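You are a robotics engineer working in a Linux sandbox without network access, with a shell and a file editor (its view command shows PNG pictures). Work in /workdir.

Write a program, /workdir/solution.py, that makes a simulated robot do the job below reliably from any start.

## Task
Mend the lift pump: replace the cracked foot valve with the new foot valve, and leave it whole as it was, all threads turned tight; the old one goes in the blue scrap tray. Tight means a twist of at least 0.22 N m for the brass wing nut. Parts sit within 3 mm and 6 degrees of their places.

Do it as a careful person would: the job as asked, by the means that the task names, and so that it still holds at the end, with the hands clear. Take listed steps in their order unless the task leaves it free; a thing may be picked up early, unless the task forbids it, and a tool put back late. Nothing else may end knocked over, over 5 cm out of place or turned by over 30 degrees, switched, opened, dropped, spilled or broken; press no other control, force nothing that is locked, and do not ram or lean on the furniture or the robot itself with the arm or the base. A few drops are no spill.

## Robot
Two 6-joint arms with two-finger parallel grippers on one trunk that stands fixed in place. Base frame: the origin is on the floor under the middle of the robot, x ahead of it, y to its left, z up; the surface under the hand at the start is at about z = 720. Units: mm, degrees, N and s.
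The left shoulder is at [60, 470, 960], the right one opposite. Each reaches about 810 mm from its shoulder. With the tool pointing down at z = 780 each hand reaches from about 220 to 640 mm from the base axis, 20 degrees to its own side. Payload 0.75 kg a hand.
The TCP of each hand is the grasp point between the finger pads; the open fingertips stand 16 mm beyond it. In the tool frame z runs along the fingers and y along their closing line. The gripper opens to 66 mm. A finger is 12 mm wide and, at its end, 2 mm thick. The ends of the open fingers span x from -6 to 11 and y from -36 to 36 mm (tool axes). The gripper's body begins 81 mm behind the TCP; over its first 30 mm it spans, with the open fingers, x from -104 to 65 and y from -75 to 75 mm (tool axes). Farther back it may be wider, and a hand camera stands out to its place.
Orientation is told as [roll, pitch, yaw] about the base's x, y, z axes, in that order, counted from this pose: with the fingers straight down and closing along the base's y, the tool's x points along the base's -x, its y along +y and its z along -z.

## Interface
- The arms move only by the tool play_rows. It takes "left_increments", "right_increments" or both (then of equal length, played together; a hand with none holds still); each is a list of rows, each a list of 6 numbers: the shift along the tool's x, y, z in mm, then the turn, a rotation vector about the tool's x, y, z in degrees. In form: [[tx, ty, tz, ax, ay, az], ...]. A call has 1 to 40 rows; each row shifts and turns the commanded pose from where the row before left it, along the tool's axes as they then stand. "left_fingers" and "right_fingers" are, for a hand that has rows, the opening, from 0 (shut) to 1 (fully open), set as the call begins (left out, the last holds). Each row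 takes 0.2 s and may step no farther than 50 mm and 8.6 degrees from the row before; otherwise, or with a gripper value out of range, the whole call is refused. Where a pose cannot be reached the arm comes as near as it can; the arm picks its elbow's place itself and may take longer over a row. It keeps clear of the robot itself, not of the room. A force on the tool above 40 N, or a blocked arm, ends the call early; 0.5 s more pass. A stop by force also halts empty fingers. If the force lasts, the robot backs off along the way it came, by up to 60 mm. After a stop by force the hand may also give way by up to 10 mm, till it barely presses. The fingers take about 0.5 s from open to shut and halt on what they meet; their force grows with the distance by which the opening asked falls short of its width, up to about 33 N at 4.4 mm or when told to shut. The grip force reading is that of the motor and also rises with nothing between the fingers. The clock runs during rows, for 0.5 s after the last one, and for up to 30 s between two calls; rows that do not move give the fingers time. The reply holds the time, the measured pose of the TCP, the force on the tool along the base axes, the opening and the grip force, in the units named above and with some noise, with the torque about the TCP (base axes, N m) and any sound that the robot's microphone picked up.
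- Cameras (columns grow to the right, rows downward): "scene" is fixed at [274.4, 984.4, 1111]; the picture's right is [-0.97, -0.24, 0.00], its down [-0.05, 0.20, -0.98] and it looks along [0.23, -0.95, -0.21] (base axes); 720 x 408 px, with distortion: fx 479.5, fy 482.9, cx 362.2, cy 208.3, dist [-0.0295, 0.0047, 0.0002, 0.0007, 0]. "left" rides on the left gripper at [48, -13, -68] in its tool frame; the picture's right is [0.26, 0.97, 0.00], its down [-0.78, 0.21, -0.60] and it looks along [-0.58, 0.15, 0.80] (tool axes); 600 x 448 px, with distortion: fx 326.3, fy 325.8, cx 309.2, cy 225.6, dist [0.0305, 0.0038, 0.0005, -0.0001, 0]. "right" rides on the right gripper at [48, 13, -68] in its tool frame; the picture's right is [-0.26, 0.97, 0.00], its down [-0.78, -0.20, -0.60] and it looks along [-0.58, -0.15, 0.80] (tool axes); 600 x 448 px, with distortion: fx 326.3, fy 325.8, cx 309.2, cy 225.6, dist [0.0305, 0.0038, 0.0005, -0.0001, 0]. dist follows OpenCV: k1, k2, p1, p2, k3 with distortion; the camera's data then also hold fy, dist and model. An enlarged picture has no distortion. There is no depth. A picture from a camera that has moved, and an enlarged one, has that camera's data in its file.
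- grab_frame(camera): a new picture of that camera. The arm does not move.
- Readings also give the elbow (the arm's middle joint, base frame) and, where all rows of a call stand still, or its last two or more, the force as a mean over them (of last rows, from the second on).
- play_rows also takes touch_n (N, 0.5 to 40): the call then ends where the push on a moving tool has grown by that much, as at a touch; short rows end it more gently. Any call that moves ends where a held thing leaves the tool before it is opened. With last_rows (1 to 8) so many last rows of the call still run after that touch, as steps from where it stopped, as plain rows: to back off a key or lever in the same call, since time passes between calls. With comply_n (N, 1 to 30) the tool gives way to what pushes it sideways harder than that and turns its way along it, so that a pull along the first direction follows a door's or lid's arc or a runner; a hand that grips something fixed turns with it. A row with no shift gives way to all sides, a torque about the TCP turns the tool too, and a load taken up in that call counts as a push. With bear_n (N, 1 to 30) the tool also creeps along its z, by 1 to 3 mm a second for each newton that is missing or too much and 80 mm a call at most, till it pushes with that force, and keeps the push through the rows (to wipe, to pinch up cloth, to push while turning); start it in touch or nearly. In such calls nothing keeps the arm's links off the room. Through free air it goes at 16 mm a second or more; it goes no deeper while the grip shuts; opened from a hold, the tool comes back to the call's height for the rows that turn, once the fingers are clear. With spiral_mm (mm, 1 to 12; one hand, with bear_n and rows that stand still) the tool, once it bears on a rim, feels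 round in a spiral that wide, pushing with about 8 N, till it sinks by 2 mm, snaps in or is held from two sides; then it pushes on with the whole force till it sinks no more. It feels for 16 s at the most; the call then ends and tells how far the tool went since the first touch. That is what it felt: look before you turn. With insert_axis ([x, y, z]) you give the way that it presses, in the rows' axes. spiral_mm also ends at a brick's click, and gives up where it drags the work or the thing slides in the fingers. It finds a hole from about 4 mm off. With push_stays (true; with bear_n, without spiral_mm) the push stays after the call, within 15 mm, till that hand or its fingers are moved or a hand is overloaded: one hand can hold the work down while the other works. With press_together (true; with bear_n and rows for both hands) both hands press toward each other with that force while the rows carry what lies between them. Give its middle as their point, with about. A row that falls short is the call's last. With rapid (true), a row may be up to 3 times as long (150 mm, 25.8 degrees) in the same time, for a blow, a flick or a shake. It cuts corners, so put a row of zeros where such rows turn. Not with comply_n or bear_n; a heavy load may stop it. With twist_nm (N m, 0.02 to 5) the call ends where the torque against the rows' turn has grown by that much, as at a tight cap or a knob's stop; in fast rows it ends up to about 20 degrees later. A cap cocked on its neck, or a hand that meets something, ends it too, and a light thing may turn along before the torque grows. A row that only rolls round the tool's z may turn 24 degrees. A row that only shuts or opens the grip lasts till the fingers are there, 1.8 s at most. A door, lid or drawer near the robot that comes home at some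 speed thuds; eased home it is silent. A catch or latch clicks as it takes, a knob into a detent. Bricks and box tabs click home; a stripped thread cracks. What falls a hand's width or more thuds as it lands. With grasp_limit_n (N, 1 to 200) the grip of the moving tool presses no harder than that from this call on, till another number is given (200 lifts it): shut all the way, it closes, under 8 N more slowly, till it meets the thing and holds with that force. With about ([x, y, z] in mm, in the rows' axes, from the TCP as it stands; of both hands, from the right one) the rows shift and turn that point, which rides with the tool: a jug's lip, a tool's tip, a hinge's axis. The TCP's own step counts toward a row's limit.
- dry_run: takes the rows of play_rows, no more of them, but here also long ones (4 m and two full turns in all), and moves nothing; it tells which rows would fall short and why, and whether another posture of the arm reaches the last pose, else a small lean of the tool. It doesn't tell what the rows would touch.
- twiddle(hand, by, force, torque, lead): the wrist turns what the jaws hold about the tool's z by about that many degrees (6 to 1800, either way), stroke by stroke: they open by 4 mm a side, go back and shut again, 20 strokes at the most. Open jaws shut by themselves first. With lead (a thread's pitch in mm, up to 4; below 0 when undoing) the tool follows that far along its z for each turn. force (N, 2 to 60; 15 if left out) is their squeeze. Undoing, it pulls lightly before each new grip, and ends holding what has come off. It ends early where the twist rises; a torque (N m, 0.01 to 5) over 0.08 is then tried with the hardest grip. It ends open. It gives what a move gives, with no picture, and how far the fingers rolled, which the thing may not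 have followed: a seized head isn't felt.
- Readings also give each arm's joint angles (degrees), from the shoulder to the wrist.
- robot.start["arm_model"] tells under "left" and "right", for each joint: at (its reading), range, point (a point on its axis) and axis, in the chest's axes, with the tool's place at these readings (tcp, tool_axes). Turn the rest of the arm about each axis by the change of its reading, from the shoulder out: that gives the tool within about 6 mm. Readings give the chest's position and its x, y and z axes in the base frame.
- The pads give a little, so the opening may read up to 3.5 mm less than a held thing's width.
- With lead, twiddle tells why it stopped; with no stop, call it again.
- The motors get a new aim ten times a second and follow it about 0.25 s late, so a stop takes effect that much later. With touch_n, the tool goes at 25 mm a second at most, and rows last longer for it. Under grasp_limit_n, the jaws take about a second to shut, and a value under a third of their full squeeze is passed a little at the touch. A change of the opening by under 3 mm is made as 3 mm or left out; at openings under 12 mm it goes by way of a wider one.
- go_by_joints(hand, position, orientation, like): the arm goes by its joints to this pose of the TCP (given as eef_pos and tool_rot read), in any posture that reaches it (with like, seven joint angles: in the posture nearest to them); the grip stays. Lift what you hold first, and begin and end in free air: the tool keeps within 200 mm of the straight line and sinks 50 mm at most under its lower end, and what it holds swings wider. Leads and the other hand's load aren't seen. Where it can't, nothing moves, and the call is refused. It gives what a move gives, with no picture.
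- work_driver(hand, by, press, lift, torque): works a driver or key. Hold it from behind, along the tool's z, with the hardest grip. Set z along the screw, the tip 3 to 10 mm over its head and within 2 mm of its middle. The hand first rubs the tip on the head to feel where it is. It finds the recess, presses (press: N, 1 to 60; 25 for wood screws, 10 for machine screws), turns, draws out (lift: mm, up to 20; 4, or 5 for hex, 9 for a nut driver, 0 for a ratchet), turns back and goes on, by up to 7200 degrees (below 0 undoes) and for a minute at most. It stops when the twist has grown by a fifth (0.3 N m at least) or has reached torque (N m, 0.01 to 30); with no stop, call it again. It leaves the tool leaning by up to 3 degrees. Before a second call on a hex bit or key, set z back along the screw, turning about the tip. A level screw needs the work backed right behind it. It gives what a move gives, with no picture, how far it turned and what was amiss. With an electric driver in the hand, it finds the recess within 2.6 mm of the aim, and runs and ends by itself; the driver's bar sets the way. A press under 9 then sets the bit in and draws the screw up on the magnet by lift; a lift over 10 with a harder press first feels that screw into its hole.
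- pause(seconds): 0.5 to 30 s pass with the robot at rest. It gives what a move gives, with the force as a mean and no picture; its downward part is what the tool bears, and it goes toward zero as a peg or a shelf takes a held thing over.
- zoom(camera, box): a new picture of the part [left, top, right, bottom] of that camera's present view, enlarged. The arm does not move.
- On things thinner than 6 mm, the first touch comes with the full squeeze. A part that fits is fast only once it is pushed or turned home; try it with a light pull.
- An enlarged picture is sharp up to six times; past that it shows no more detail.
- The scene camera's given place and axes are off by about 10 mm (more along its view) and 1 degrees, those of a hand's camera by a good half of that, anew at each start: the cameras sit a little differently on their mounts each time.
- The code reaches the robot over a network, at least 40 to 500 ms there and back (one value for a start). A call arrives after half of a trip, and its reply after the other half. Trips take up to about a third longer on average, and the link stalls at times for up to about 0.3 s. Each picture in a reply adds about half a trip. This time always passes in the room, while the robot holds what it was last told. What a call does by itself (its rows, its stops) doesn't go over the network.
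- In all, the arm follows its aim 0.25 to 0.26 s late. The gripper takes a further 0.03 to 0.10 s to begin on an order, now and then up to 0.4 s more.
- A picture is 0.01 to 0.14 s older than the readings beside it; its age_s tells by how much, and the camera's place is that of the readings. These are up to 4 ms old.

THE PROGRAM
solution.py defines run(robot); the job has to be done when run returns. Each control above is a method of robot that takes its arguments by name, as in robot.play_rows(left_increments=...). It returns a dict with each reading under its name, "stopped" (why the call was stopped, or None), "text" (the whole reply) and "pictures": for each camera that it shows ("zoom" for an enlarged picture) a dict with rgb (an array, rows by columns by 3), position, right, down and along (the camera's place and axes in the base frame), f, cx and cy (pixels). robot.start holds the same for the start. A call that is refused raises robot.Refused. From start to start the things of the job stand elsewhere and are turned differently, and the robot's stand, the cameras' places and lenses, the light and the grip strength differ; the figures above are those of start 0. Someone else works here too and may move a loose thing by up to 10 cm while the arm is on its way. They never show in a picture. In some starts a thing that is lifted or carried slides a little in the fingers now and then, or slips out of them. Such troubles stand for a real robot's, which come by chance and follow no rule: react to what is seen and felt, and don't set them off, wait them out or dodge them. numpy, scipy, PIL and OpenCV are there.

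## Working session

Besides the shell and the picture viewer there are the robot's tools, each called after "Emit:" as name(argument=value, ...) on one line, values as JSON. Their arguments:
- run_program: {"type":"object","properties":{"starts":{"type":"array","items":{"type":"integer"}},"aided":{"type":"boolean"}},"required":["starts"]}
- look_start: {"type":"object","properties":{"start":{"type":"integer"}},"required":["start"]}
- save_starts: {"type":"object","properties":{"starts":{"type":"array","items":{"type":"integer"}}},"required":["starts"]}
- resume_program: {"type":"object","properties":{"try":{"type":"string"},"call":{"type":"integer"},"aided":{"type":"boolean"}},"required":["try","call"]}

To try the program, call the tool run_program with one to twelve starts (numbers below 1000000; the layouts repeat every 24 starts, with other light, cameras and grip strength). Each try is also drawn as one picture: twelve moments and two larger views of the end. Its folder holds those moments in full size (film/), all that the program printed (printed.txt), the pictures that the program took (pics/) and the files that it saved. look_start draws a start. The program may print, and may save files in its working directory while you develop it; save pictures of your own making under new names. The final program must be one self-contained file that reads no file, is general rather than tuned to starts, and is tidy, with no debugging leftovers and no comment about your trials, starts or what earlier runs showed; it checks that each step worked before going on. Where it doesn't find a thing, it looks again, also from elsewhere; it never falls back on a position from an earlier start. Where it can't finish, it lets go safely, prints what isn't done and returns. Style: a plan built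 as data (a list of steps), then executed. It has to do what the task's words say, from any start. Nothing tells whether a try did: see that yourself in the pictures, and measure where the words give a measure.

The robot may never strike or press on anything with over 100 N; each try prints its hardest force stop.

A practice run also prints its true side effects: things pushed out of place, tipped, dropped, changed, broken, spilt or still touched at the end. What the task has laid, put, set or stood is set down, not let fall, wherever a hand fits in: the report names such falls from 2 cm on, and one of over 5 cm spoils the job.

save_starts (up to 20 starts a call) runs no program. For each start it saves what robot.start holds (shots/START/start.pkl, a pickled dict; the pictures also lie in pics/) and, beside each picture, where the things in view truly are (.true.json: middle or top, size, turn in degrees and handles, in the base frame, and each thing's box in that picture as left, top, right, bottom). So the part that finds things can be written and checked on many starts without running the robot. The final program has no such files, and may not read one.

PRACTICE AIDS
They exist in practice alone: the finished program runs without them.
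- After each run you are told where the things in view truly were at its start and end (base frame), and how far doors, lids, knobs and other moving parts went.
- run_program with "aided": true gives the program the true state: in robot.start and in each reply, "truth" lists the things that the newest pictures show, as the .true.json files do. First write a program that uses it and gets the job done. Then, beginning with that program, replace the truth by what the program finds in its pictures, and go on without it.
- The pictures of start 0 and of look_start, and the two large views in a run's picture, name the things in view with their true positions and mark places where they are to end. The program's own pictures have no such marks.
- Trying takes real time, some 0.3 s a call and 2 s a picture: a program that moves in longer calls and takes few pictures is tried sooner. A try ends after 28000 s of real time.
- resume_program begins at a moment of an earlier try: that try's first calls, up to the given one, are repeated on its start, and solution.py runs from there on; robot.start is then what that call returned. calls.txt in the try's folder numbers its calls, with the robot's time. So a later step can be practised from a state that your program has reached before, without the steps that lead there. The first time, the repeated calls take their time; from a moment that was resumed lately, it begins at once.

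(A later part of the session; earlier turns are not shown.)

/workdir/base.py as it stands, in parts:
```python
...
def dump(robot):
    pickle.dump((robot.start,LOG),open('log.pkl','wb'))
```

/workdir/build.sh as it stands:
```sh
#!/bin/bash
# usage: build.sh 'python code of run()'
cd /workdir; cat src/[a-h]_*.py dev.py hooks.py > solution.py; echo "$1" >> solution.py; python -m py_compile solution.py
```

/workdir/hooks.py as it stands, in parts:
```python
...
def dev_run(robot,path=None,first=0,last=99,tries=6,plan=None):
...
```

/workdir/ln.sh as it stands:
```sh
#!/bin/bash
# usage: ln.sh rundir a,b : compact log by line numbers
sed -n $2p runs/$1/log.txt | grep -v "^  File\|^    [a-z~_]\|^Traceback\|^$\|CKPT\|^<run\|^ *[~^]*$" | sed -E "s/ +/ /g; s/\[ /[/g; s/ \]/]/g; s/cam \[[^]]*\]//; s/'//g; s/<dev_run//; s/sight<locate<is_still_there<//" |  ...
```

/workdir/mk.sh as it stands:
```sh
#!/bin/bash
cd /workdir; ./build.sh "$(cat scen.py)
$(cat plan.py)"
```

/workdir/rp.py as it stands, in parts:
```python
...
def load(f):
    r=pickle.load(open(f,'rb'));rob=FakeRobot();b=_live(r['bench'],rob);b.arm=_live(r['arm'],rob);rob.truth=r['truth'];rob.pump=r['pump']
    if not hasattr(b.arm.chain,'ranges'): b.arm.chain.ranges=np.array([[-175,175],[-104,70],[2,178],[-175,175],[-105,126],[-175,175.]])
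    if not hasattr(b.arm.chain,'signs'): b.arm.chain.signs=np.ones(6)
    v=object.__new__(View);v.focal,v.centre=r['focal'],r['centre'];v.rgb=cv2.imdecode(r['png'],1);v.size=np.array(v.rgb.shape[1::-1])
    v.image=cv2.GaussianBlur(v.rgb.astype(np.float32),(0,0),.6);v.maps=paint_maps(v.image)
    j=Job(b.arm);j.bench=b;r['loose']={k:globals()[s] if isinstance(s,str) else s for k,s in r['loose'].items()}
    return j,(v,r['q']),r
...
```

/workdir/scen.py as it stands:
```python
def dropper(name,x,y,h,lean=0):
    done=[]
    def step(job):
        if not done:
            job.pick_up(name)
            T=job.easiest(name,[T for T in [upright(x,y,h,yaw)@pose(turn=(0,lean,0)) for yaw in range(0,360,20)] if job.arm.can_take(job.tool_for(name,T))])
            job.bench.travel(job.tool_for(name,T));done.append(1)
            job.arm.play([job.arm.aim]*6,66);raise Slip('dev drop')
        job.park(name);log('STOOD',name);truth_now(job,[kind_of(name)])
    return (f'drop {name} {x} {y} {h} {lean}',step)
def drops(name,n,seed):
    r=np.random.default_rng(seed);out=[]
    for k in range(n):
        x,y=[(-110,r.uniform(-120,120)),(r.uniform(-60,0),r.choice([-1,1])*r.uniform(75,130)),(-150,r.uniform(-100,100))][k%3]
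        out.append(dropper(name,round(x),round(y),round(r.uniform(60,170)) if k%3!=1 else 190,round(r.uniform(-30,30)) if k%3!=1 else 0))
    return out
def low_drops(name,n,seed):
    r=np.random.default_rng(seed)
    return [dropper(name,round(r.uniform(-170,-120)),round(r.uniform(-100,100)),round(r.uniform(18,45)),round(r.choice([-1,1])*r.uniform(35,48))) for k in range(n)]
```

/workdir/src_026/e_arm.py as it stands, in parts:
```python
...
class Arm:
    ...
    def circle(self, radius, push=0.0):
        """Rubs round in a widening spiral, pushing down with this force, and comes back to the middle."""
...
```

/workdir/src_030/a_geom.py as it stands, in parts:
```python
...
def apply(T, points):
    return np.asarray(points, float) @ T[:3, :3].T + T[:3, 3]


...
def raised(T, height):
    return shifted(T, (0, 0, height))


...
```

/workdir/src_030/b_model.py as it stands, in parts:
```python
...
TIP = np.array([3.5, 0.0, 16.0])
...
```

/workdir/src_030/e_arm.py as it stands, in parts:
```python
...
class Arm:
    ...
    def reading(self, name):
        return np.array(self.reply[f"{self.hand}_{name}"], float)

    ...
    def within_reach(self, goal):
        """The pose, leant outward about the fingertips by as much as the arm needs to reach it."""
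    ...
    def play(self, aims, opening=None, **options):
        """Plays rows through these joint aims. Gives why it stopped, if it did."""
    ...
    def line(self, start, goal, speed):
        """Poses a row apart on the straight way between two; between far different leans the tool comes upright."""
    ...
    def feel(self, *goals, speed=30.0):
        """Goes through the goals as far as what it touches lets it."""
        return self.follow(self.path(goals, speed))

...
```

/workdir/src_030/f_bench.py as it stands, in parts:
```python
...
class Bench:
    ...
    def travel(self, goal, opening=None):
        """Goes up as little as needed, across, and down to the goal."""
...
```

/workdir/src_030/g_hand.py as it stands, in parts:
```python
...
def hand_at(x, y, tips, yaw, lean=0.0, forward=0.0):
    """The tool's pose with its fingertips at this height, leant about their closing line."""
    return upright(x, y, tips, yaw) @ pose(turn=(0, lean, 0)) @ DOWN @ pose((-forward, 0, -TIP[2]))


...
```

```bash
cd /workdir && LAG=1 W=215 ./ln.sh 030_start55 141,260
```

```text
===== 5 unscrew the left wing nut real 278
[75] t=144 move<travel<close_in tips [-0.51 -2.23 214.58] yaw 75 q6 -1 lean 9.7 lag [0.1 0.12 -0.48 -0.14 0.3 0.06] F [-12 -8 -4] Tz -0.02 w 34.0
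[76] t=152 move<travel<close_in tips [-1.59 51.75 200.73] yaw -91 q6 -167 lean 19.4 lag [0.27 -0.08 0.93 0.07 -0.58 -0.08] F [-12 -8 -2] Tz 0.1 w 34.0
[77] LOOK close_in<grip_nut [left nut, head, barrel, base]  {left nut: (84, 78), head: (133, 116), barrel: (24, 23), base: (139, 132)} 0.2s
 left nut [-0.24 51.85 152.05 -0.5] tilt 0 [-0.07 -0.05]
 truth brass wing nut [0. 52.33] z [152. 177.] yaw 0.0 tilt 0
[78] t=155 settle<adjust<close_in tips [1.44 56.47 186.43] yaw -91 q6 -167 lean 19.6 lag [-0.28 0.23 0.66 -0.09 0.08 -0.27] F [-1 0 3] Tz 0.08 w 34.0
[79] t=158 settle<adjust<close_in tips [1.56 51.38 177.52] yaw -91 q6 -167 lean 17.9 lag [-0.19 -0.01 0.75 0.09 -0.2 -0.41] F [0 0 1] Tz 0.09 w 34.0
[80] t=160 settle<adjust<close_in tips [-1.32 51.12 177.49] yaw -91 q6 -168 lean 17.7 lag [-0.16 -0.09 0.76 -0.32 -0.48 -0.24] F [-17 -10 -2] Tz 0.09 w 34.0
[81] LOOK close_in<grip_nut [left nut, head, barrel, base]  {left nut: (101, 89), head: (148, 132), barrel: (21, 19), base: (129, 119)} 0.3s
 left nut [-0.09 51.82 152.07 0.84] tilt 0 [-0. -0.04]
 truth brass wing nut [0. 52.33] z [152. 177.] yaw 0.0 tilt 0
[82] t=164 settle<adjust<close_in tips [-0.09 52.88 180.19] yaw -90 q6 -166 lean 18.3 lag [-0.26 -0.15 1.12 -0.03 -0.52 -0.38] F [-5 -3 1] Tz 0.1 w 34.0
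[83] t=165 feel<close_in<grip_nut tips [-1. 50.02 153.15] yaw -90 q6 -166 lean 16.5 lag [-0.24 0.18 0.82 0.03 0.07 -0.5] F [-3 -2 1] Tz 0.05 w 34.0
[84] t=166 feel<touch_up<close_in tips [0.96 49.15 151.72] yaw -90 q6 -166 lean 16.2 lag [-0.17 0.07 0.17 0.16 0.11 0.02] F [-3 -2 1] Tz 0.09 w 34.0
[85] t=168 feel<touch_up<close_in tips [0.92 50.47 152.64] yaw -90 q6 -166 lean 16.2 lag [-0.17 -0.49 1.17 0.31 -0.5 0.32] F [-2 -1 0] Tz -0.09 w 34.0
[86] t=169 feel<touch_up<close_in tips [0.62 49.69 150.28] yaw -90 q6 -166 lean 16.0 lag [-0.18 -1.87 1.62 0.37 -0.59 0.42] F [17 11 0] Tz -0.04 w 34.0
[87] t=170 grip<shut_on<grip_nut<unscrew tips [0.43 49.63 150.62] yaw -90 q6 -166 lean 16.2 lag [-0.14 -1.52 0.98 0.2 -0.11 0.42] F [19 13 0] Tz -0.06 w 25.3
TROUBLE 5 Trouble(the fingers missed the left nut)
[89] t=172 bear<relax<back_off<recover tips [0.38 49.65 150.84] yaw -90 q6 -166 lean 16.4 lag [0.08 -0.4 0.78 0.15 0.22 -0.04] F [1 1 0] Tz -0.01 w 25.3
[90] t=174 grip<back_off<recover tips [0.02 48.48 154.05] yaw -90 q6 -166 lean 16.0 lag [0.14 -0.37 1.4 -0.07 -0.78 -0.02] F [-8 -5 -1] Tz -0.05 w 34.0
[91] t=175 move<back_off<recover tips [0.13 47.95 183.91] yaw -90 q6 -166 lean 17.3 lag [0.1 -1.86 1.02 0.14 -0.23 -0.09] F [7 5 -2] Tz 0.04 w 34.0
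[92] t=177 move<travel<close_in tips [-2.68 48.82 196.28] yaw -90 q6 -166 lean 18.5 lag [0.29 -0.37 1.16 -0.13 -0.82 -0.02] F [-8 -6 0] Tz 0.01 w 34.0
[93] LOOK close_in<grip_nut [left nut, head, barrel, base]  {left nut: (82, 77), head: (136, 120), barrel: (23, 20), base: (148, 138)} 0.2s
 left nut [-0.17 51.78 152.12 -0.1] tilt 0 [-0.06 -0.04]
 truth brass wing nut [0. 52.33] z [152. 177.] yaw 0.0 tilt 0
[94] t=180 settle<adjust<close_in tips [0.75 52.21 179.03] yaw -91 q6 -167 lean 18.1 lag [-0.19 -0.33 1.22 0. -0.81 -0.15] F [-17 -11 -2] Tz 0.09 w 34.0
[95] LOOK close_in<grip_nut [left nut, head, barrel, base]  {left nut: (98, 92), head: (151, 137), barrel: (20, 18), base: (121, 112)} 0.3s
 left nut [-0.02 51.84 152.25 0.1] tilt 0 [-0.1 -0.04]
 truth brass wing nut [0. 52.33] z [152. 177.] yaw 0.0 tilt 0
[96] t=183 feel<close_in<grip_nut tips [-0.08 50.83 155.23] yaw -90 q6 -167 lean 16.9 lag [-0.19 0.31 0.62 0.25 0.24 0.27] F [2 2 3] Tz -0.1 w 34.0
[97] t=184 grip<shut_on<grip_nut<unscrew tips [0.25 50.84 155.14] yaw -90 q6 -167 lean 16.9 lag [-0.16 0.27 0.68 0.23 0.22 0.29] F [-14 -9 0] Tz 0.01 w 18.2
[98] t=188 roll<turn<unscrew<take_off tips [-0.23 51.17 159.53] yaw -112 q6 171 lean 16.8 lag [-0.11 -0.01 2.08 -0.07 -1. 0.78] F [5 3 8] Tz -0.1 w 16.8
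[99] t=189 bear<relax<back_off<grip_nut tips [-0.13 51.11 159.54] yaw -112 q6 171 lean 16.9 lag [0.11 -0.89 1.4 0.21 -0.37 -0.26] F [3 2 3] Tz 0.03 w 16.8
[100] t=190 grip<back_off<grip_nut<unscrew tips [-0.19 51.06 159.53] yaw -112 q6 171 lean 16.8 lag [0.11 -0.89 1.39 0.2 -0.39 -0.26] F [4 1 0] Tz 0.06 w 33.8
[101] t=192 move<back_off<grip_nut tips [0.55 51.48 194.17] yaw -112 q6 171 lean 18.9 lag [0.16 -1.84 1.45 0.21 -0.48 0.1] F [17 9 1] Tz 0.07 w 33.8
[102] t=200 move<travel<close_in tips [-1.75 48.11 201.21] yaw 68 q6 -9 lean 18.9 lag [-0.22 -1.48 1.05 0.04 -0.86 -0.4] F [-5 -3 -4] Tz 0.05 w 33.8
[103] LOOK close_in<grip_nut [left nut, head, base]  {left nut: (88, 81), head: (114, 107), barrel: (0, 0), base: (35, 34)} 0.7s
 left nut [-0.1 51.97 153.06 -45.13] tilt 0 [-0.02 0.02]
 truth brass wing nut [0. 52.33] z [153. 178.] yaw -45.0 tilt 0
[104] t=203 move<travel<close_in tips [0.02 50.66 205.56] yaw 47 q6 -32 lean 19.8 lag [-0.2 -0.1 0.82 0.11 -0.74 -0.45] F [-16 -10 -2] Tz 0.11 w 33.8
[105] LOOK close_in<grip_nut [left nut, head, base]  {left nut: (79, 77), head: (158, 122), barrel: (0, 0), base: (50, 39)} 0.2s
 left nut [-0.07 51.99 152.9 -44.92] tilt 0 [-0.06 -0.02]
 truth brass wing nut [0. 52.33] z [153. 178.] yaw -45.0 tilt 0
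[106] t=206 settle<adjust<close_in tips [-0.53 53.68 184.9] yaw 47 q6 -32 lean 18.9 lag [-0.22 0.04 0.97 -0.16 -0.33 -0.49] F [-1 0 3] Tz 0.02 w 33.8
[107] t=209 settle<adjust<close_in tips [-0.08 52.05 179.76] yaw 46 q6 -32 lean 18.0 lag [-0.24 -0.3 1.39 -0.08 -0.64 -0.38] F [-11 -6 0] Tz 0.07 w 33.8
[108] LOOK close_in<grip_nut [left nut, head, base]  {left nut: (92, 86), head: (190, 152), barrel: (0, 0), base: (79, 59)} 0.4s
 left nut [-0.02 52.02 152.76 -44.84] tilt 0 [-0. -0.02]
 truth brass wing nut [0. 52.33] z [153. 178.] yaw -45.0 tilt 0
[109] t=212 feel<close_in<grip_nut tips [-0.87 49.84 157.76] yaw 46 q6 -32 lean 16.7 lag [-0.25 0.36 1.06 0.09 -0.17 0.37] F [-5 -3 3] Tz -0.09 w 33.8
[110] t=213 feel<touch_up<close_in tips [-0.84 49.9 157.58] yaw 46 q6 -32 lean 16.1 lag [-0.25 -0.3 1.98 0.08 -1.31 0.48] F [-15 -9 2] Tz -0.12 w 33.8
[111] t=214 feel<touch_up<close_in tips [-0.48 50.69 157.24] yaw 46 q6 -31 lean 16.5 lag [-0.24 -1.4 2.19 0.07 -0.82 0.18] F [17 12 3] Tz -0.04 w 33.8
[112] t=215 grip<shut_on<grip_nut<unscrew tips [-1.69 51.32 157.18] yaw 47 q6 -31 lean 16.8 lag [-0.3 -1.13 1.59 -0.09 -0.22 0.15] F [18 13 3] Tz -0.09 w 18.9
[113] t=218 roll<turn<unscrew<take_off tips [0.9 54.72 161.32] yaw -112 q6 171 lean 17.7 lag [-0.2 -1. 1.88 -0.01 0.35 0.62] F [12 8 1] Tz -0.14 w 16.8
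[114] t=219 bear<relax<back_off<grip_nut tips [0.97 54.93 161.31] yaw -112 q6 171 lean 17.8 lag [0.08 -0.68 1.82 0.03 -0.33 -0.16] F [3 2 1] Tz -0.02 w 16.8
[115] t=221 grip<back_off<grip_nut<unscrew tips [0.96 55.02 161.34] yaw -112 q6 171 lean 17.8 lag [0.08 -0.73 1.92 0.03 -0.39 -0.16] F [-1 0 0] Tz 0.0 w 33.8
[116] t=223 move<back_off<grip_nut tips [-0.06 50.17 182.35] yaw -112 q6 171 lean 18.2 lag [0.08 -1.84 1.14 0.03 -0.36 0.1] F [14 9 -1] Tz 0.06 w 33.8
[117] t=231 move<travel<close_in tips [-2.93 49.29 200.47] yaw 68 q6 -10 lean 18.9 lag [0.2 -0.37 0.88 -0.06 -0.71 -0.29] F [-14 -10 -4] Tz 0.1 w 33.8
[118] LOOK close_in<grip_nut [left nut, head, base]  {left nut: (87, 82), head: (124, 110), barrel: (0, 0), base: (41, 35)} 0.6s
 left nut [-0.09 52.05 153.35 135.89] tilt 0 [-0.04 0.02]
 truth brass wing nut [0. 52.33] z [154. 179.] yaw 135.0 tilt 0
[119] t=234 move<travel<close_in tips [1.29 51.62 204.79] yaw 47 q6 -31 lean 20.0 lag [-0.13 -1.56 0.79 -0.07 -0.61 -0.33] F [9 6 -1] Tz 0.1 w 33.8
[120] LOOK close_in<grip_nut [left nut, head, base]  {left nut: (82, 76), head: (151, 123), barrel: (0, 0), base: (45, 36)} 0.3s
 left nut [-0.01 52.03 153.28 135.1] tilt 0 [-0.05 0.]
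 truth brass wing nut [0. 52.33] z [154. 179.] yaw 135.0 tilt 0
[121] t=237 settle<adjust<close_in tips [-0.22 50.39 179.26] yaw 46 q6 -32 lean 17.9 lag [-0.21 0.08 0.39 -0.16 -0.57 -0.3] F [-17 -11 -2] Tz 0.06 w 33.8
[122] LOOK close_in<grip_nut [left nut, head, base]  {left nut: (103, 93), head: (190, 157), barrel: (0, 0), base: (80, 60)} 0.4s
 left nut [0.05 52.07 153.25 134.96] tilt 0 [0.03 0.02]
 truth brass wing nut [0. 52.33] z [154. 179.] yaw 135.0 tilt 0
[123] t=241 settle<adjust<close_in tips [0.66 52.54 181.26] yaw 46 q6 -32 lean 18.4 lag [-0.21 -0.03 0.71 -0.04 -0.57 -0.42] F [-12 -8 0] Tz 0.09 w 33.8
[124] t=242 feel<close_in<grip_nut tips [-0.04 50.64 157.86] yaw 46 q6 -32 lean 16.9 lag [-0.2 0.52 0.5 0.2 0.04 -0.34] F [4 3 4] Tz 0.09 w 33.8
[125] t=244 grip<shut_on<grip_nut<unscrew tips [-1.19 51.34 157.85] yaw 46 q6 -32 lean 16.9 lag [-0.27 0.41 0.69 0.07 0.01 -0.32] F [-13 -8 0] Tz 0.09 w 19.1
[126] t=246 roll<turn<unscrew<take_off tips [0.94 54.83 159.74] yaw -113 q6 170 lean 17.4 lag [-0.19 -0.08 1.84 0.17 -0.05 0.49] F [-3 -1 1] Tz -0.12 w 16.8
[127] t=248 bear<relax<back_off<grip_nut tips [0.93 54.93 159.65] yaw -112 q6 170 lean 17.4 lag [0.12 -0.76 1.19 0.05 -0.35 -0.2] F [7 4 0] Tz 0.01 w 16.8
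[128] t=250 grip<back_off<grip_nut<unscrew tips [0.99 54.99 159.65] yaw -112 q6 170 lean 17.4 lag [0.12 -0.76 1.2 0.06 -0.34 -0.2] F [0 0 0] Tz -0.02 w 33.8
[129] t=251 move<back_off<grip_nut tips [0.62 52.06 188.42] yaw -112 q6 170 lean 19.2 lag [0.14 -1.23 0.46 0.06 0.08 -0.11] F [19 11 2] Tz 0.08 w 33.8
[130] t=259 move<travel<close_in tips [-0.64 51.8 204.78] yaw 68 q6 -10 lean 19.9 lag [0.09 0. 0.03 0.1 -0.03 -0.31] F [-4 -3 0] Tz 0.07 w 33.8
[131] LOOK close_in<grip_nut [left nut, head, base]  {left nut: (89, 81), head: (91, 89), barrel: (0, 0), base: (26, 17)} 0.6s
 left nut [-0.05 52.09 153.93 -1.64] tilt 0 [-0.06 -0.03]
 truth brass wing nut [0. 52.33] z [154. 179.] yaw -1.0 tilt 0
[132] t=267 move<travel<close_in tips [-0.21 50.1 201.52] yaw -92 q6 -168 lean 19.4 lag [0.12 -1.1 0.28 0.02 -0.4 -0.39] F [-1 -1 -2] Tz 0.08 w 33.8
[133] LOOK close_in<grip_nut [left nut, head, barrel, base]  {left nut: (82, 79), head: (130, 115), barrel: (26, 23), base: (135, 123)} 0.2s
 left nut [-0.2 51.86 154.04 -1.96] tilt 0 [-0.1 -0.02]
 truth brass wing nut [0. 52.33] z [154. 179.] yaw -1.0 tilt 0
[134] t=270 settle<adjust<close_in tips [0.25 55.54 184.84] yaw -93 q6 -169 lean 19.2 lag [-0.15 0.16 0.42 -0.33 -0.17 -0.45] F [-2 0 1] Tz 0.09 w 33.8
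[135] t=273 settle<adjust<close_in tips [-0.06 53.35 181.72] yaw -93 q6 -169 lean 18.7 lag [-0.25 0.48 0.08 -0.07 0.28 -0.34] F [-1 -1 2] Tz 0.07 w 33.8
[136] t=276 settle<adjust<close_in tips [0.11 51.07 178.71] yaw -92 q6 -169 lean 17.9 lag [-0.17 0.4 0.2 -0.18 -0.11 -0.44] F [-8 -6 1] Tz 0.12 w 33.8
[137] LOOK close_in<grip_nut [left nut, head, barrel, base]  {left nut: (102, 93), head: (139, 126), barrel: (24, 21), base: (128, 114)} 0.3s
 left nut [-0.12 51.9 154.05 -0.61] tilt 0 [-0.05 -0.04]
 truth brass wing nut [0. 52.33] z [154. 179.] yaw -1.0 tilt 0
[138] t=279 settle<adjust<close_in tips [-0.26 51.73 176.52] yaw -91 q6 -167 lean 17.8 lag [-0.16 0.07 0.45 -0.24 -0.31 -0.4] F [-17 -11 -1] Tz 0.12 w 33.8
[139] t=282 settle<adjust<close_in tips [-0.48 52.35 179.51] yaw -91 q6 -167 lean 18.3 lag [-0.21 0.34 0.07 -0.2 0.04 -0.57] F [-14 -9 -1] Tz 0.11 w 33.8
[140] t=284 feel<close_in<grip_nut tips [-0.1 49.9 153.15] yaw -91 q6 -168 lean 16.4 lag [-0.21 0.38 0.36 -0.07 0.17 -0.1] F [-6 -3 2] Tz 0.07 w 33.8
[141] t=285 feel<touch_up<close_in tips [-0.68 49.83 154.9] yaw -91 q6 -167 lean 16.2 lag [-0.23 0.15 0.28 0.07 -0.32 0.] F [-17 -9 -2] Tz -0.13 w 33.8
[142] t=286 feel<touch_up<close_in tips [-0.64 49.27 152.28] yaw -91 q6 -167 lean 16.1 lag [-0.22 -1.3 0.81 0.07 -0.38 -0.01] F [7 5 -2] Tz -0.08 w 33.8
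[143] t=287 feel<touch_up<close_in tips [0.39 53.25 157.01] yaw -91 q6 -167 lean 17.2 lag [-0.21 -1.4 0.44 0.11 -0.12 0.11] F [13 9 -2] Tz -0.06 w 33.8
[144] t=289 grip<shut_on<grip_nut<unscrew tips [0.14 53.55 157.2] yaw -91 q6 -167 lean 17.3 lag [-0.14 -1.38 0.42 -0.21 -0.05 0.12] F [14 10 -1] Tz -0.05 w 18.2
[145] t=292 roll<turn<unscrew<take_off tips [0.48 52.96 162.78] yaw -113 q6 170 lean 17.4 lag [-0.18 -0.96 0.65 -0.01 -0.54 0.9] F [12 7 3] Tz -0.11 w 16.8
[146] t=293 bear<relax<back_off<grip_nut tips [0.55 52.89 162.91] yaw -112 q6 170 lean 17.5 lag [0.08 -0.39 0.44 0.05 0.1 -0.43] F [8 5 2] Tz 0.17 w 16.8
[147] t=295 grip<back_off<grip_nut<unscrew tips [0.58 52.95 162.88] yaw -112 q6 170 lean 17.5 lag [0.08 -0.44 0.53 0.07 0.05 -0.42] F [0 -1 -1] Tz 0.0 w 33.8
[148] t=297 move<back_off<grip_nut tips [0.91 51.38 192.88] yaw -112 q6 170 lean 18.8 lag [0.14 -1.77 0.63 0.03 -0.59 -0.26] F [0 0 -5] Tz 0.06 w 33.8
[149] t=305 move<travel<close_in tips [0.05 51.28 202.59] yaw 67 q6 -10 lean 19.5 lag [0.09 -0.47 1.31 0.05 -0.84 -0.24] F [-7 -5 -1] Tz 0.09 w 33.8
```

```bash
cd /workdir && cat > plan.py <<'EOF'
def run(robot):
    job=dev_run(robot,last=0);arm=job.arm;rec=[]
    for tag,place in (('far',(-105,68)),('mid',(-140,-80))):
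        goal=arm.within_reach(hand_at(*place,157,0));job.bench.travel(goal)
        for j,step,n in ((1,.2,14),(2,.25,14),(4,.12,10),(0,.1,10)):
            a0=arm.aim.copy()
            for k in list(range(1,n//2))+list(range(n//2,-n,-1))+list(range(-n,1)):
                a=a0.copy();a[j]+=k*step;arm.play([a,a]);rec.append((tag,j,a.copy(),arm.q.copy(),arm.reading('joint angles'),apply(arm.tool,TIP)))
    pickle.dump(rec,open('rec.pkl','wb'))
EOF
./mk.sh
```

```text
(no output)
```

Emit:
run_program(starts=[55,7], aided=true)

```text
start 55: the program ran to its end; ended at 358 s after 302 calls; force stops 0; side effects: none; picture: runs/031_start55/film.png
truly, at the start (base frame, mm): new foot valve middle [416.0, -46.0, 732.0], turned 129.0 degrees; pump barrel middle [539.0, -143.0, 810.0], turned -135.0 degrees; pump head middle [555.0, -159.0, 872.0], turned -135.0 degrees; brass wing nut middle [592.0, -122.0, 884.0], turned -135.0 degrees; brass wing nut middle [518.0, -196.0, 884.0], turned -135.0 degrees; red pump knob middle [555.0, -159.0, 913.0], turned -135.0 degrees; blue scrap tray top [276.0, -332.0, 724.0], turned -135.0 degrees; blue scrap tray middle [276.0, -332.0, 734.0], turned -135.0 degrees
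truly, at the end (base frame, mm): new foot valve middle [416.0, -46.0, 732.0], turned 129.0 degrees; pump barrel middle [539.0, -143.0, 810.0], turned -135.0 degrees; pump head middle [555.0, -159.0, 872.0], turned -135.0 degrees; brass wing nut middle [592.0, -122.0, 884.0], turned -135.0 degrees; brass wing nut middle [518.0, -196.0, 884.0], turned -135.0 degrees; red pump knob middle [555.0, -159.0, 913.0], turned -135.0 degrees; blue scrap tray top [276.0, -332.0, 724.0], turned -135.0 degrees; blue scrap tray middle [276.0, -332.0, 734.0], turned -135.0 degrees; leaflet middle [793.0, -250.0, 853.0], turned -136.0 degrees
done

start 7: the program ran to its end; ended at 429 s after 302 calls; force stops 0; side effects: none; picture: runs/031_start7/film.png
truly, at the start (base frame, mm): new foot valve middle [416.0, -46.0, 732.0], turned 129.0 degrees; pump barrel middle [539.0, -143.0, 810.0], turned -135.0 degrees; pump plunger middle [555.0, -159.0, 844.0], turned -135.0 degrees; pump head middle [555.0, -159.0, 872.0], turned -135.0 degrees; brass wing nut middle [592.0, -122.0, 884.0], turned -135.0 degrees; brass wing nut middle [518.0, -196.0, 884.0], turned -135.0 degrees; red pump knob middle [555.0, -159.0, 913.0], turned -135.0 degrees; blue scrap tray top [276.0, -332.0, 724.0], turned -135.0 degrees; blue scrap tray middle [276.0, -332.0, 734.0], turned -135.0 degrees
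truly, at the end (base frame, mm): new foot valve middle [416.0, -46.0, 732.0], turned 129.0 degrees; pump barrel middle [539.0, -143.0, 810.0], turned -135.0 degrees; pump plunger middle [555.0, -159.0, 844.0], turned -135.0 degrees; pump head middle [555.0, -159.0, 872.0], turned -135.0 degrees; brass wing nut middle [592.0, -122.0, 884.0], turned -135.0 degrees; brass wing nut middle [518.0, -196.0, 884.0], turned -135.0 degrees; red pump knob middle [555.0, -159.0, 913.0], turned -135.0 degrees; blue scrap tray top [276.0, -332.0, 724.0], turned -135.0 degrees; blue scrap tray middle [276.0, -332.0, 734.0], turned -135.0 degrees; leaflet middle [793.0, -250.0, 853.0], turned -136.0 degrees
done
```

```bash
cd /workdir && cat plot.py | head -30; cat > z1.py <<'EOF'
import pickle,numpy as np,cv2
tiles=[]
for s in (55,7):
    rec=pickle.load(open(f'runs/031_start{s}/rec.pkl','rb'))
    for tag in ('far','mid'):
        row=[]
        for j in (1,2,4,0):
            R=[r for r in rec if r[0]==tag and r[1]==j]
            a=np.array([r[2] for r in R]);q=np.array([r[3] for r in R])
            im=np.full((260,330,3),255,np.uint8);sc=40 if j in(1,2) else 100
            cv2.line(im,(0,100),(330,100),(200,200,200));cv2.line(im,(200,0),(200,260),(200,200,200));cv2.line(im,(40,260),(300,0),(220,220,220))
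            for k,c in ((0,(0,0,0)),(1,(0,0,255)),(2,(0,160,0)),(4,(255,0,0))):
                P=np.c_[200+(a[:,j]-a[-1,j])*sc,100-(q[:,k]-a[-1,k])*sc].astype(np.int32)
                cv2.polylines(im,[P],False,c,1,cv2.LINE_AA)
                for p in P: cv2.circle(im,tuple(int(v) for v in p),2,c,-1)
            cv2.putText(im,f'{s} {tag} J{j+1} {sc}px/deg',(5,15),0,.5,(0,0,0));row.append(im)
        tiles.append(np.hstack(row))
cv2.imwrite('v/z1.png',np.vstack(tiles))
EOF
python z1.py
```

```text
import cv2,numpy as np
def panel(series,title='',size=(460,330),dots=True):
    im=np.full((size[1],size[0],3),255,np.uint8)
    X=np.concatenate([np.asarray(s[0],float) for s in series]);Y=np.concatenate([np.asarray(s[1],float) for s in series])
    x0,x1,y0,y1=X.min(),X.max()+1e-9,Y.min(),Y.max()+1e-9
    f=lambda x,y:(int(45+(x-x0)/(x1-x0)*(size[0]-55)),int(size[1]-25-(y-y0)/(y1-y0)*(size[1]-50)))
    for v in np.linspace(0,1,5):
        x=x0+v*(x1-x0);y=y0+v*(y1-y0)
        cv2.line(im,f(x,y0),f(x,y1),(225,)*3);cv2.line(im,f(x0,y),f(x1,y),(225,)*3)
        cv2.putText(im,f'{x:.3g}',(f(x,y0)[0]-18,size[1]-8),0,.38,(0,0,0));cv2.putText(im,f'{y:.3g}',(2,f(x0,y)[1]+3),0,.38,(0,0,0))
    cols=[(200,60,0),(0,0,220),(0,150,0),(160,0,160),(0,150,200),(90,90,90)]
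    for k,s in enumerate(series):
        P=[f(x,y) for x,y in zip(s[0],s[1])]
        if len(s)<3:
            for p,q in zip(P,P[1:]): cv2.line(im,p,q,cols[k%6],1,cv2.LINE_AA)
        if dots:
            for p in P: cv2.circle(im,p,2,cols[k%6],-1)
    cv2.putText(im,title,(50,14),0,.5,(0,0,0));return im
def save(name,panels,cols=3):
    while len(panels)%cols: panels.append(np.full_like(panels[0],255))
    cv2.imwrite(name,np.vstack([np.hstack(panels[i:i+cols]) for i in range(0,len(panels),cols)]))
```

View /workdir/v/z1.png

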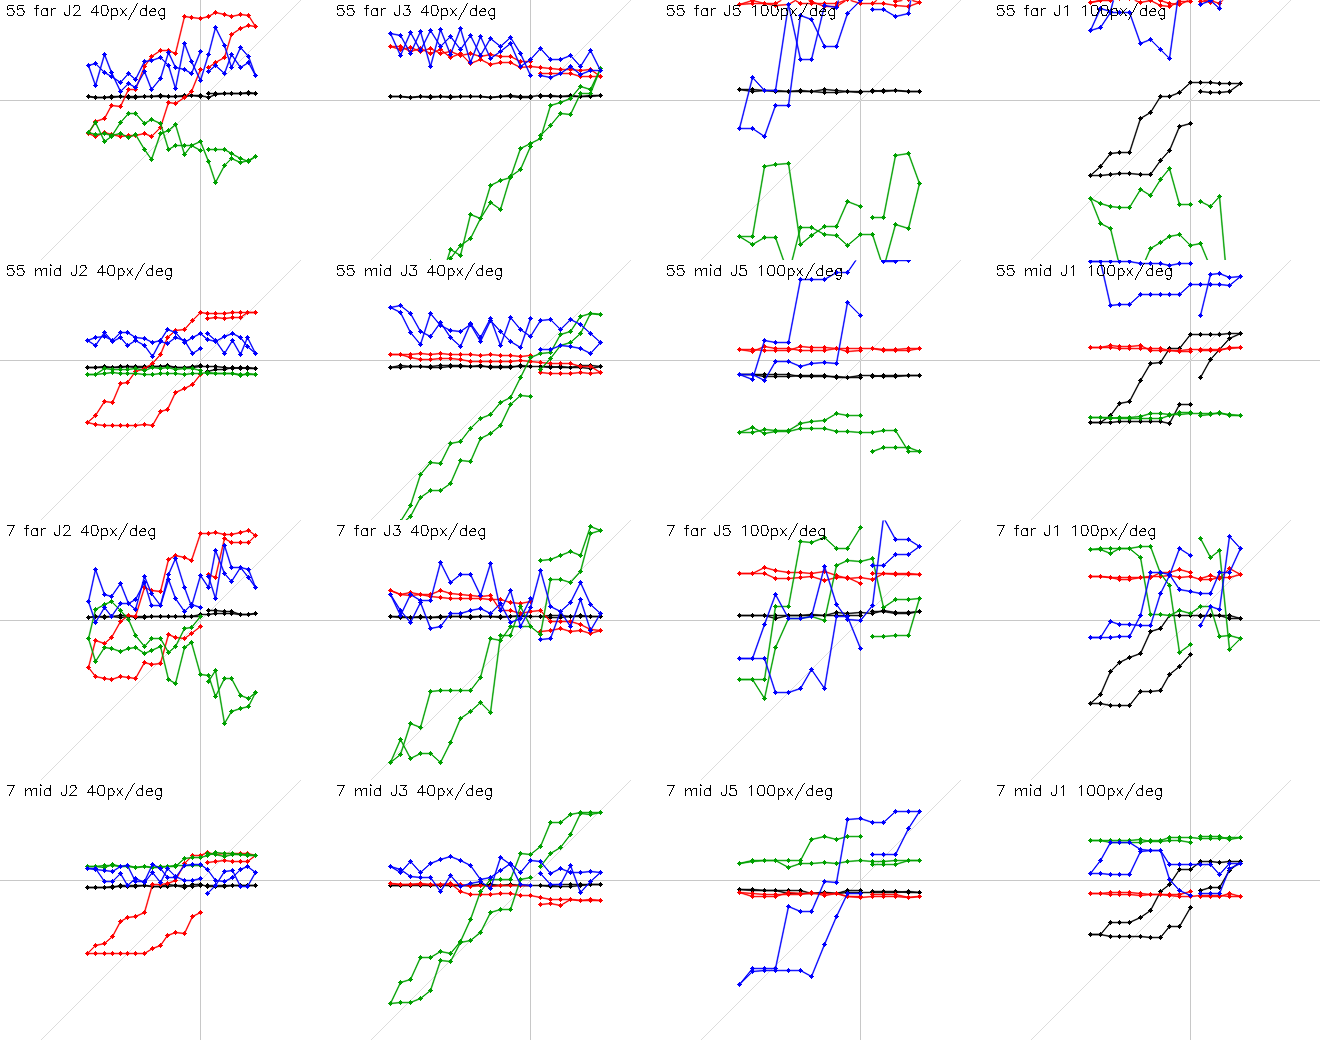

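```bash
cd /workdir && cat > z2.py <<'EOF'
import pickle,numpy as np
np.set_printoptions(suppress=True,linewidth=200,precision=2)
rec=pickle.load(open(f'runs/031_start55/rec.pkl','rb'))
R=[r for r in rec if r[0]=='far' and r[1]==1]
for r in R[:30]: print(round(r[2][1]-R[-1][2][1],1),(r[3]-R[-1][2])[[1,2,4]],r[4][[1,3,5]],r[5])
EOF
python z2.py
```

```text
0.2 [ 0.81 -1.25  0.72] [54.7 36.7 73.2] [-106.15   66.41  149.91]
0.4 [ 0.94 -1.24  0.85] [54.9 36.7 73.3] [-106.43   65.71  148.24]
0.6 [ 1.07 -1.23  0.66] [55.  36.7 73.1] [-106.43   66.13  146.85]
0.8 [ 1.64 -1.35  1.15] [55.6 36.6 73.6] [-106.17   63.85  140.8 ]
1.0 [ 1.8  -1.46  0.81] [55.7 36.5 73.3] [-106.19   65.24  140.06]
1.2 [ 1.87 -1.55  0.94] [55.8 36.4 73.4] [-106.16   64.97  139.64]
1.4 [ 1.83 -1.41  0.6 ] [55.8 36.6 73.1] [-106.11   65.75  139.66]
1.2 [ 2.12 -1.5   1.1 ] [56.1 36.5 73.6] [-106.21   63.77  136.46]
1.0 [ 2.15 -1.57  1.32] [56.1 36.4 73.8] [-106.2    63.17  136.34]
0.8 [ 2.08 -1.46  0.8 ] [56.  36.5 73.3] [-106.18   64.77  136.93]
0.6 [ 2.13 -1.64  1.37] [56.1 36.3 73.8] [-106.14   63.29  136.92]
0.4 [ 2.18 -2.05  1.81] [56.1 35.9 74.3] [-105.93   63.16  138.45]
0.2 [ 2.08 -1.53  1.13] [56.  36.4 73.6] [-106.14   63.84  137.08]
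0.0 [ 2.03 -1.05  0.49] [55.9 36.9 73. ] [-106.12   64.41  135.24]
-0.2 [ 2.07 -1.14  0.95] [56.  36.8 73.4] [-106.17   62.99  134.93]
-0.4 [ 2.08 -1.35  1.42] [56.  36.6 73.9] [-106.22   62.13  135.71]
-0.6 [ 1.16 -0.62  0.28] [55.1 37.3 72.7] [-105.78   65.04  142.5 ]
-0.8 [ 1.23 -0.75  0.85] [55.2 37.2 73.3] [-106.12   63.38  142.01]
-1.0 [ 1.25 -0.84  1.05] [55.2 37.1 73.5] [-106.11   62.94  142.1 ]
-1.2 [ 1.08 -1.48  1.  ] [55.  36.5 73.5] [-105.93   65.81  148.05]
-1.4 [ 0.84 -1.24  0.97] [54.8 36.7 73.4] [-105.86   65.4   149.23]
-1.6 [ 0.26 -0.87  0.52] [54.2 37.1 73. ] [-105.6    66.53  153.85]
-1.8 [ 0.26 -0.94  0.65] [54.2 37.  73.1] [-105.52   66.32  154.13]
-2.0 [-0.15 -0.84  0.44] [53.8 37.1 72.9] [-105.68   67.34  158.42]
-2.2 [-0.13 -0.88  0.58] [53.8 37.1 73.1] [-105.68   66.95  158.22]
-2.4 [-0.47 -0.83  0.68] [53.5 37.1 73.1] [-105.61   66.87  161.61]
-2.6 [-0.55 -0.86  0.92] [53.4 37.1 73.4] [-105.61   66.22  162.41]
-2.8 [-0.83 -0.82  0.87] [53.1 37.1 73.3] [-105.75   66.63  165.36]
-2.6 [-0.9  -0.55  0.37] [53.1 37.4 72.8] [-105.63   67.57  165.08]
-2.4 [-0.81 -1.05  1.13] [53.1 36.9 73.6] [-105.55   66.47  166.26]
```

```bash
cd /workdir && cat > plan.py <<'EOF'
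def run(robot):
    job=dev_run(robot,last=0);arm=job.arm;rec=[]
    for tag,place in (('far',(-105,68)),('mid',(-140,-80))):
        goal=arm.within_reach(hand_at(*place,180,0));job.bench.travel(goal)
        for name,f in (('travel',lambda:0),('feel',lambda:arm.feel(raised(goal,-22),speed=40)),('step',lambda:arm.play([arm.aim+np.eye(6)[1]*.4]*2))):
            f();out=[]
            for k in range(12):
                out.append(np.r_[arm.reply['clock'],(arm.q-arm.aim)[[1,2,4]],apply(arm.tool,TIP)]);arm.play([arm.aim])
            rec.append((tag,name,np.array(out)))
    pickle.dump(rec,open('rec.pkl','wb'))
EOF
./mk.sh
```

```text
(no output)
```

Emit:
run_program(starts=[55], aided=true)

```text
start 55: the program ran to its end; ended at 108 s after 90 calls; force stops 0; side effects: none; picture: runs/032_start55/film.png
truly, at the start (base frame, mm): new foot valve middle [416.0, -46.0, 732.0], turned 129.0 degrees; pump barrel middle [539.0, -143.0, 810.0], turned -135.0 degrees; pump head middle [555.0, -159.0, 872.0], turned -135.0 degrees; brass wing nut middle [592.0, -122.0, 884.0], turned -135.0 degrees; brass wing nut middle [518.0, -196.0, 884.0], turned -135.0 degrees; red pump knob middle [555.0, -159.0, 913.0], turned -135.0 degrees; blue scrap tray top [276.0, -332.0, 724.0], turned -135.0 degrees; blue scrap tray middle [276.0, -332.0, 734.0], turned -135.0 degrees
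truly, at the end (base frame, mm): new foot valve middle [416.0, -46.0, 732.0], turned 129.0 degrees; pump barrel middle [539.0, -143.0, 810.0], turned -135.0 degrees; pump head middle [555.0, -159.0, 872.0], turned -135.0 degrees; brass wing nut middle [592.0, -122.0, 884.0], turned -135.0 degrees; brass wing nut middle [518.0, -196.0, 884.0], turned -135.0 degrees; red pump knob middle [555.0, -159.0, 913.0], turned -135.0 degrees; blue scrap tray top [276.0, -332.0, 724.0], turned -135.0 degrees; blue scrap tray middle [276.0, -332.0, 734.0], turned -135.0 degrees; leaflet middle [793.0, -250.0, 853.0], turned -136.0 degrees
done
```

```bash
cd /workdir && cat > z2.py <<'EOF'
import pickle,numpy as np
np.set_printoptions(suppress=True,linewidth=200,precision=2)
rec=pickle.load(open(f'runs/032_start55/rec.pkl','rb'))
for t,n,o in rec:
    print(t,n,'t',np.round(o[:,0]-o[0,0],1));print(' J2',o[:,1]);print(' J3',o[:,2]);print(' J5',o[:,3]);print(' z',np.round(o[:,6],1))
EOF
python z2.py
```

```text
far travel t [0.  0.8 1.7 2.6 3.6 4.5 5.4 6.3 7.2 8.1 9.  9.9]
 J2 [1.18 1.16 1.16 1.16 1.16 1.16 1.16 1.16 1.16 1.16 1.16 1.16]
 J3 [-2.09 -2.06 -2.06 -2.06 -2.06 -2.06 -2.06 -2.06 -2.06 -2.06 -2.06 -2.06]
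 J5 [1.78 1.73 1.73 1.73 1.73 1.73 1.73 1.73 1.73 1.73 1.73 1.73]
 z [172.4 172.4 172.4 172.4 172.4 172.4 172.4 172.4 172.4 172.4 172.4 172.4]
far feel t [0.  0.9 1.8 2.7 3.6 4.5 5.4 6.3 7.2 8.1 9.  9.9]
 J2 [2.33 2.33 2.33 2.33 2.33 2.33 2.33 2.33 2.33 2.33 2.33 2.33]
 J3 [-1.96 -1.96 -1.96 -1.96 -1.96 -1.96 -1.96 -1.96 -1.96 -1.96 -1.96 -1.96]
 J5 [1.35 1.35 1.35 1.35 1.35 1.35 1.35 1.35 1.35 1.35 1.35 1.35]
 z [157. 157. 157. 157. 157. 157. 157. 157. 157. 157. 157. 157.]
far step t [0.  0.9 1.8 2.7 3.6 4.5 5.4 6.3 7.2 8.1 9.  9.9]
 J2 [1.74 1.74 1.74 1.74 1.74 1.74 1.74 1.74 1.74 1.74 1.74 1.74]
 J3 [-0.84 -0.84 -0.84 -0.84 -0.84 -0.84 -0.84 -0.84 -0.84 -0.84 -0.84 -0.84]
 J5 [0.37 0.37 0.37 0.37 0.37 0.37 0.37 0.37 0.37 0.37 0.37 0.37]
 z [153.1 153.1 153.1 153.1 153.1 153.1 153.1 153.1 153.1 153.1 153.1 153.1]
mid travel t [0.  0.9 1.8 2.7 3.6 4.5 5.4 6.3 7.2 8.1 9.  9.9]
 J2 [1.2 1.2 1.2 1.2 1.2 1.2 1.2 1.2 1.2 1.2 1.2 1.2]
 J3 [-0.45 -0.45 -0.45 -0.45 -0.45 -0.45 -0.45 -0.45 -0.45 -0.45 -0.45 -0.45]
 J5 [0.03 0.03 0.03 0.03 0.03 0.03 0.03 0.03 0.03 0.03 0.03 0.03]
 z [181.4 181.4 181.4 181.4 181.4 181.4 181.4 181.4 181.4 181.4 181.4 181.4]
mid feel t [0.  0.9 1.8 2.7 3.6 4.5 5.4 6.3 7.2 8.1 9.  9.9]
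 J2 [-0.36 -0.36 -0.36 -0.36 -0.36 -0.36 -0.36 -0.36 -0.36 -0.36 -0.36 -0.36]
 J3 [-0.29 -0.3  -0.3  -0.3  -0.3  -0.3  -0.3  -0.3  -0.29 -0.29 -0.29 -0.29]
 J5 [-0.03 -0.03 -0.03 -0.03 -0.03 -0.03 -0.03 -0.03 -0.03 -0.03 -0.03 -0.03]
 z [159.1 159.1 159.1 159.1 159.1 159.1 159.1 159.1 159.1 159.1 159.1 159.1]
mid step t [0.  0.9 1.8 2.7 3.6 4.5 5.4 6.3 7.2 8.1 9.  9.9]
 J2 [-0.11 -0.11 -0.11 -0.11 -0.11 -0.11 -0.11 -0.11 -0.11 -0.11 -0.11 -0.11]
 J3 [-0.27 -0.27 -0.27 -0.27 -0.27 -0.27 -0.27 -0.27 -0.27 -0.27 -0.27 -0.27]
 J5 [0.21 0.21 0.21 0.21 0.21 0.21 0.21 0.21 0.21 0.21 0.21 0.21]
 z [153.4 153.4 153.4 153.4 153.4 153.4 153.4 153.4 153.4 153.4 153.4 153.4]
```

```bash
cd /workdir && W=150 ./ln.sh 030_start7 850,873; echo ...; W=150 ./ln.sh 030_start55 822,842; echo ...;  W=150 ./ln.sh 030_start55 330,345
```

```text
 left nut [-59.76 -179.52 28.33 51.59] tilt 0 [0.15 0.16] hold [1.57 -0.41 21.28] [-20.27 -0.34]
 truth brass wing nut [-59.4 -176.78] z [28. 53.] yaw 52.0 tilt 1
[542] t=1237 move<travel<start_nut tips [0.88 49.1 185.91] yaw 90 q6 16 lean 20.4  F [10 6 0] Tz -0.08 w 17.8
[543] LOOK check_hold<line_up<start_nut<run [left nut, head, base]  {left nut: (60, 41), head: (122, 118), barrel: (0, 0), base: (54, 49)} 0.2s
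 left nut [1.58 49.71 179.64 -179.81] tilt 1 [-0.02 0.62] hold [1.4 -0.57 21.71] [-20.56 -0.35]
 head [-0.54 -0.5 140. 0.25] tilt 0 [-0.01 0.06]
 truth brass wing nut [1.41 49.5] z [180. 205.] yaw -180.0 tilt 0
[544] t=1241 settle<adjust<line_up tips [-1.05 49.96 170.73] yaw 90 q6 16 lean 20.8  F [2 2 3] Tz -0.07 w 17.8
[545] t=1244 settle<adjust<line_up tips [-0.31 52.22 174.09] yaw 89 q6 15 lean 21.2  F [2 1 2] Tz -0.1 w 17.8
[546] t=1246 settle<adjust<line_up tips [-0.67 50.75 172.52] yaw 89 q6 16 lean 20.9  F [3 2 3] Tz -0.1 w 17.8
[547] LOOK check_hold<line_up<start_nut<run [left nut, head, base]  {left nut: (59, 41), head: (133, 124), barrel: (0, 0), base: (48, 47)} 0.2s
 left nut [-0.08 51.73 166.53 179.96] tilt 0 [0.3 0.37] hold [1.41 -0.58 21.75] [-20.76 -0.39]
 head [-0.52 -0.55 140.03 0.13] tilt 0 [-0.19 -0.02]
 truth brass wing nut [0. 50.91] z [167. 192.] yaw -180.0 tilt 1
[548] t=1249 feel<insert<start_nut tips [-0.01 51.1 165.22] yaw 89 q6 16 lean 21.1  F [3 2 2] Tz -0.11 w 17.8
[549] t=1251 bear<insert<start_nut tips [0.09 50.94 165.18] yaw 90 q6 16 lean 20.8  F [0 -1 8] Tz 0.06 w 17.8
[550] LOOK check_hold<insert<start_nut<run [left nut, head, base]  {left nut: (58, 45), head: (151, 143), barrel: (0, 0), base: (48, 48)} 0.2s
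 left nut [0.56 52.86 158.7 176.37] tilt 2 [1.46 1.18] hold [0.56 -0.39 22.47] [-21.43 -1.6]
 head [-0.46 -0.51 140.2 0.23] tilt 0 [-0.05 -0.11]
 truth brass wing nut [0. 52.33] z [159. 184.] yaw 176.0 tilt 0
[551] t=1254 roll<turn<start_nut tips [-14.9 65.31 167.63] yaw -88 q6 -163 lean 23.8  F [3 7 4] Tz 0.36 w 12.6
 [552] play_rows: stopped in row 1 (right hand): the held thing left the tool; the commanded pose is now the measured one
TROUBLE 11 Slip(a part slipped out of the fingers)
...
 left nut [0.06 50.34 162.83 179.49] tilt 1 [0.33 1.16] hold [2.22 -0.22 20.26] [-22.47 -0.01]
 head [0.07 -0.45 140.16 0.52] tilt 0 [0.08 0.]
 truth brass wing nut [0. 49.5] z [162. 188.] yaw -176.0 tilt 2
[466] t=928 settle<adjust<line_up tips [0.31 53.17 176.07] yaw 94 q6 21 lean 23.6  F [0 2 4] Tz -0.03 w 17.7
[467] t=931 settle<adjust<line_up tips [-0.63 52.83 171.42] yaw 93 q6 21 lean 22.9  F [2 2 3] Tz -0.01 w 17.7
[468] LOOK check_hold<line_up<start_nut<run [left nut, head, base]  {left nut: (76, 58), head: (125, 101), barrel: (0, 0), base: (45, 44)} 0.3s
 left nut [-0.09 52.25 166.63 179.57] tilt 1 [-0.53 0.26] hold [2.36 -0.22 20.06] [-22.52 0.44]
 head [0.06 -0.28 140.12 0.42] tilt 0 [-0. -0.03]
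 truth brass wing nut [0. 50.91] z [166. 193.] yaw -176.0 tilt 3
[469] t=933 feel<insert<start_nut tips [-0.24 53.16 164.01] yaw 93 q6 21 lean 23.0  F [5 4 5] Tz -0.07 w 17.7
[470] t=934 bear<insert<start_nut tips [-0.25 53. 164.18] yaw 93 q6 21 lean 23.0  F [-1 0 7] Tz 0.07 w 17.7
[471] LOOK check_hold<insert<start_nut<run [left nut, head, base]  {left nut: (70, 54), head: (130, 112), barrel: (0, 0), base: (40, 40)} 0.3s
 left nut [-0.09 52.87 158.97 179.1] tilt 1 [-0.95 1.13] hold [2.34 -0.35 20.61] [-23.49 1.08]
 head [0.2 -0.57 140.11 0.39] tilt 0 [0.01 0.07]
 truth brass wing nut [0. 52.33] z [159. 184.] yaw -176.0 tilt 0
[472] t=937 roll<turn<start_nut tips [-0.52 56.92 164.51] yaw -86 q6 -158 lean 23.7  F [1 1 2] Tz 0.09 w 16.8
[473] t=938 bear<relax<comes_off<start_nut tips [-0.46 57.13 164.4] yaw -87 q6 -159 lean 23.7  F [-11 -6 -6] Tz -0.03 w 16.6
[474] t=940 bear<comes_off<start_nut tips [-0.43 57.36 164.22] yaw -87 q6 -159 lean 23.8  F [16 8 -6] Tz 0.14 w 16.6
[475] t=941 bear<relax<comes_off<start_nut tips [-0.44 57.2 164.3] yaw -87 q6 -159 lean 23.8  F [6 4 1] Tz -0.04 w 16.6
===== 12 run the left wing nut down real 1440
...
[199] t=416 move<travel<close_in tips [-0.04 50.64 207.78] yaw 44 q6 -34 lean 19.7  F [10 7 -2] Tz 0.09 w 33.8
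[200] LOOK close_in<grip_nut [left nut, head, base]  {left nut: (83, 71), head: (155, 122), barrel: (0, 0), base: (45, 30)} 0.3s
 left nut [0.02 52.07 158.34 132.95] tilt 0 [-0.03 -0.02]
 truth brass wing nut [0. 52.33] z [159. 184.] yaw 133.0 tilt 0
[201] t=420 settle<adjust<close_in tips [0.19 52.59 185.77] yaw 44 q6 -34 lean 18.5  F [-9 -6 0] Tz 0.08 w 33.8
[202] LOOK close_in<grip_nut [left nut, head, base]  {left nut: (97, 92), head: (190, 157), barrel: (0, 0), base: (63, 48)} 0.3s
 left nut [0.05 52.07 158.34 133.24] tilt 0 [-0.01 0.02]
 truth brass wing nut [0. 52.33] z [159. 184.] yaw 133.0 tilt 0
[203] t=422 feel<close_in<grip_nut tips [0.21 50.34 159.81] yaw 45 q6 -33 lean 16.8  F [1 1 4] Tz -0.07 w 33.8
[204] t=423 feel<touch_up<close_in tips [0.2 49.42 158.57] yaw 44 q6 -33 lean 16.2  F [-17 -11 -2] Tz 0.1 w 33.8
[205] t=424 feel<touch_up<close_in tips [0.39 52.99 159.67] yaw 44 q6 -34 lean 17.2  F [14 9 -1] Tz -0.01 w 33.8
[206] t=426 feel<touch_up<close_in tips [-0.56 48.98 157.82] yaw 44 q6 -34 lean 16.3  F [19 13 1] Tz -0.09 w 33.8
[207] t=427 grip<shut_on<grip_nut<unscrew tips [-4.02 49.81 157.82] yaw 45 q6 -34 lean 16.4  F [17 12 1] Tz -0.12 w 17.5
 [208] play_rows: stopped in row 9 (right hand): the held thing left the tool; the commanded pose is now the measured one
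TROUBLE 5 Slip(a part slipped out of the fingers)
```

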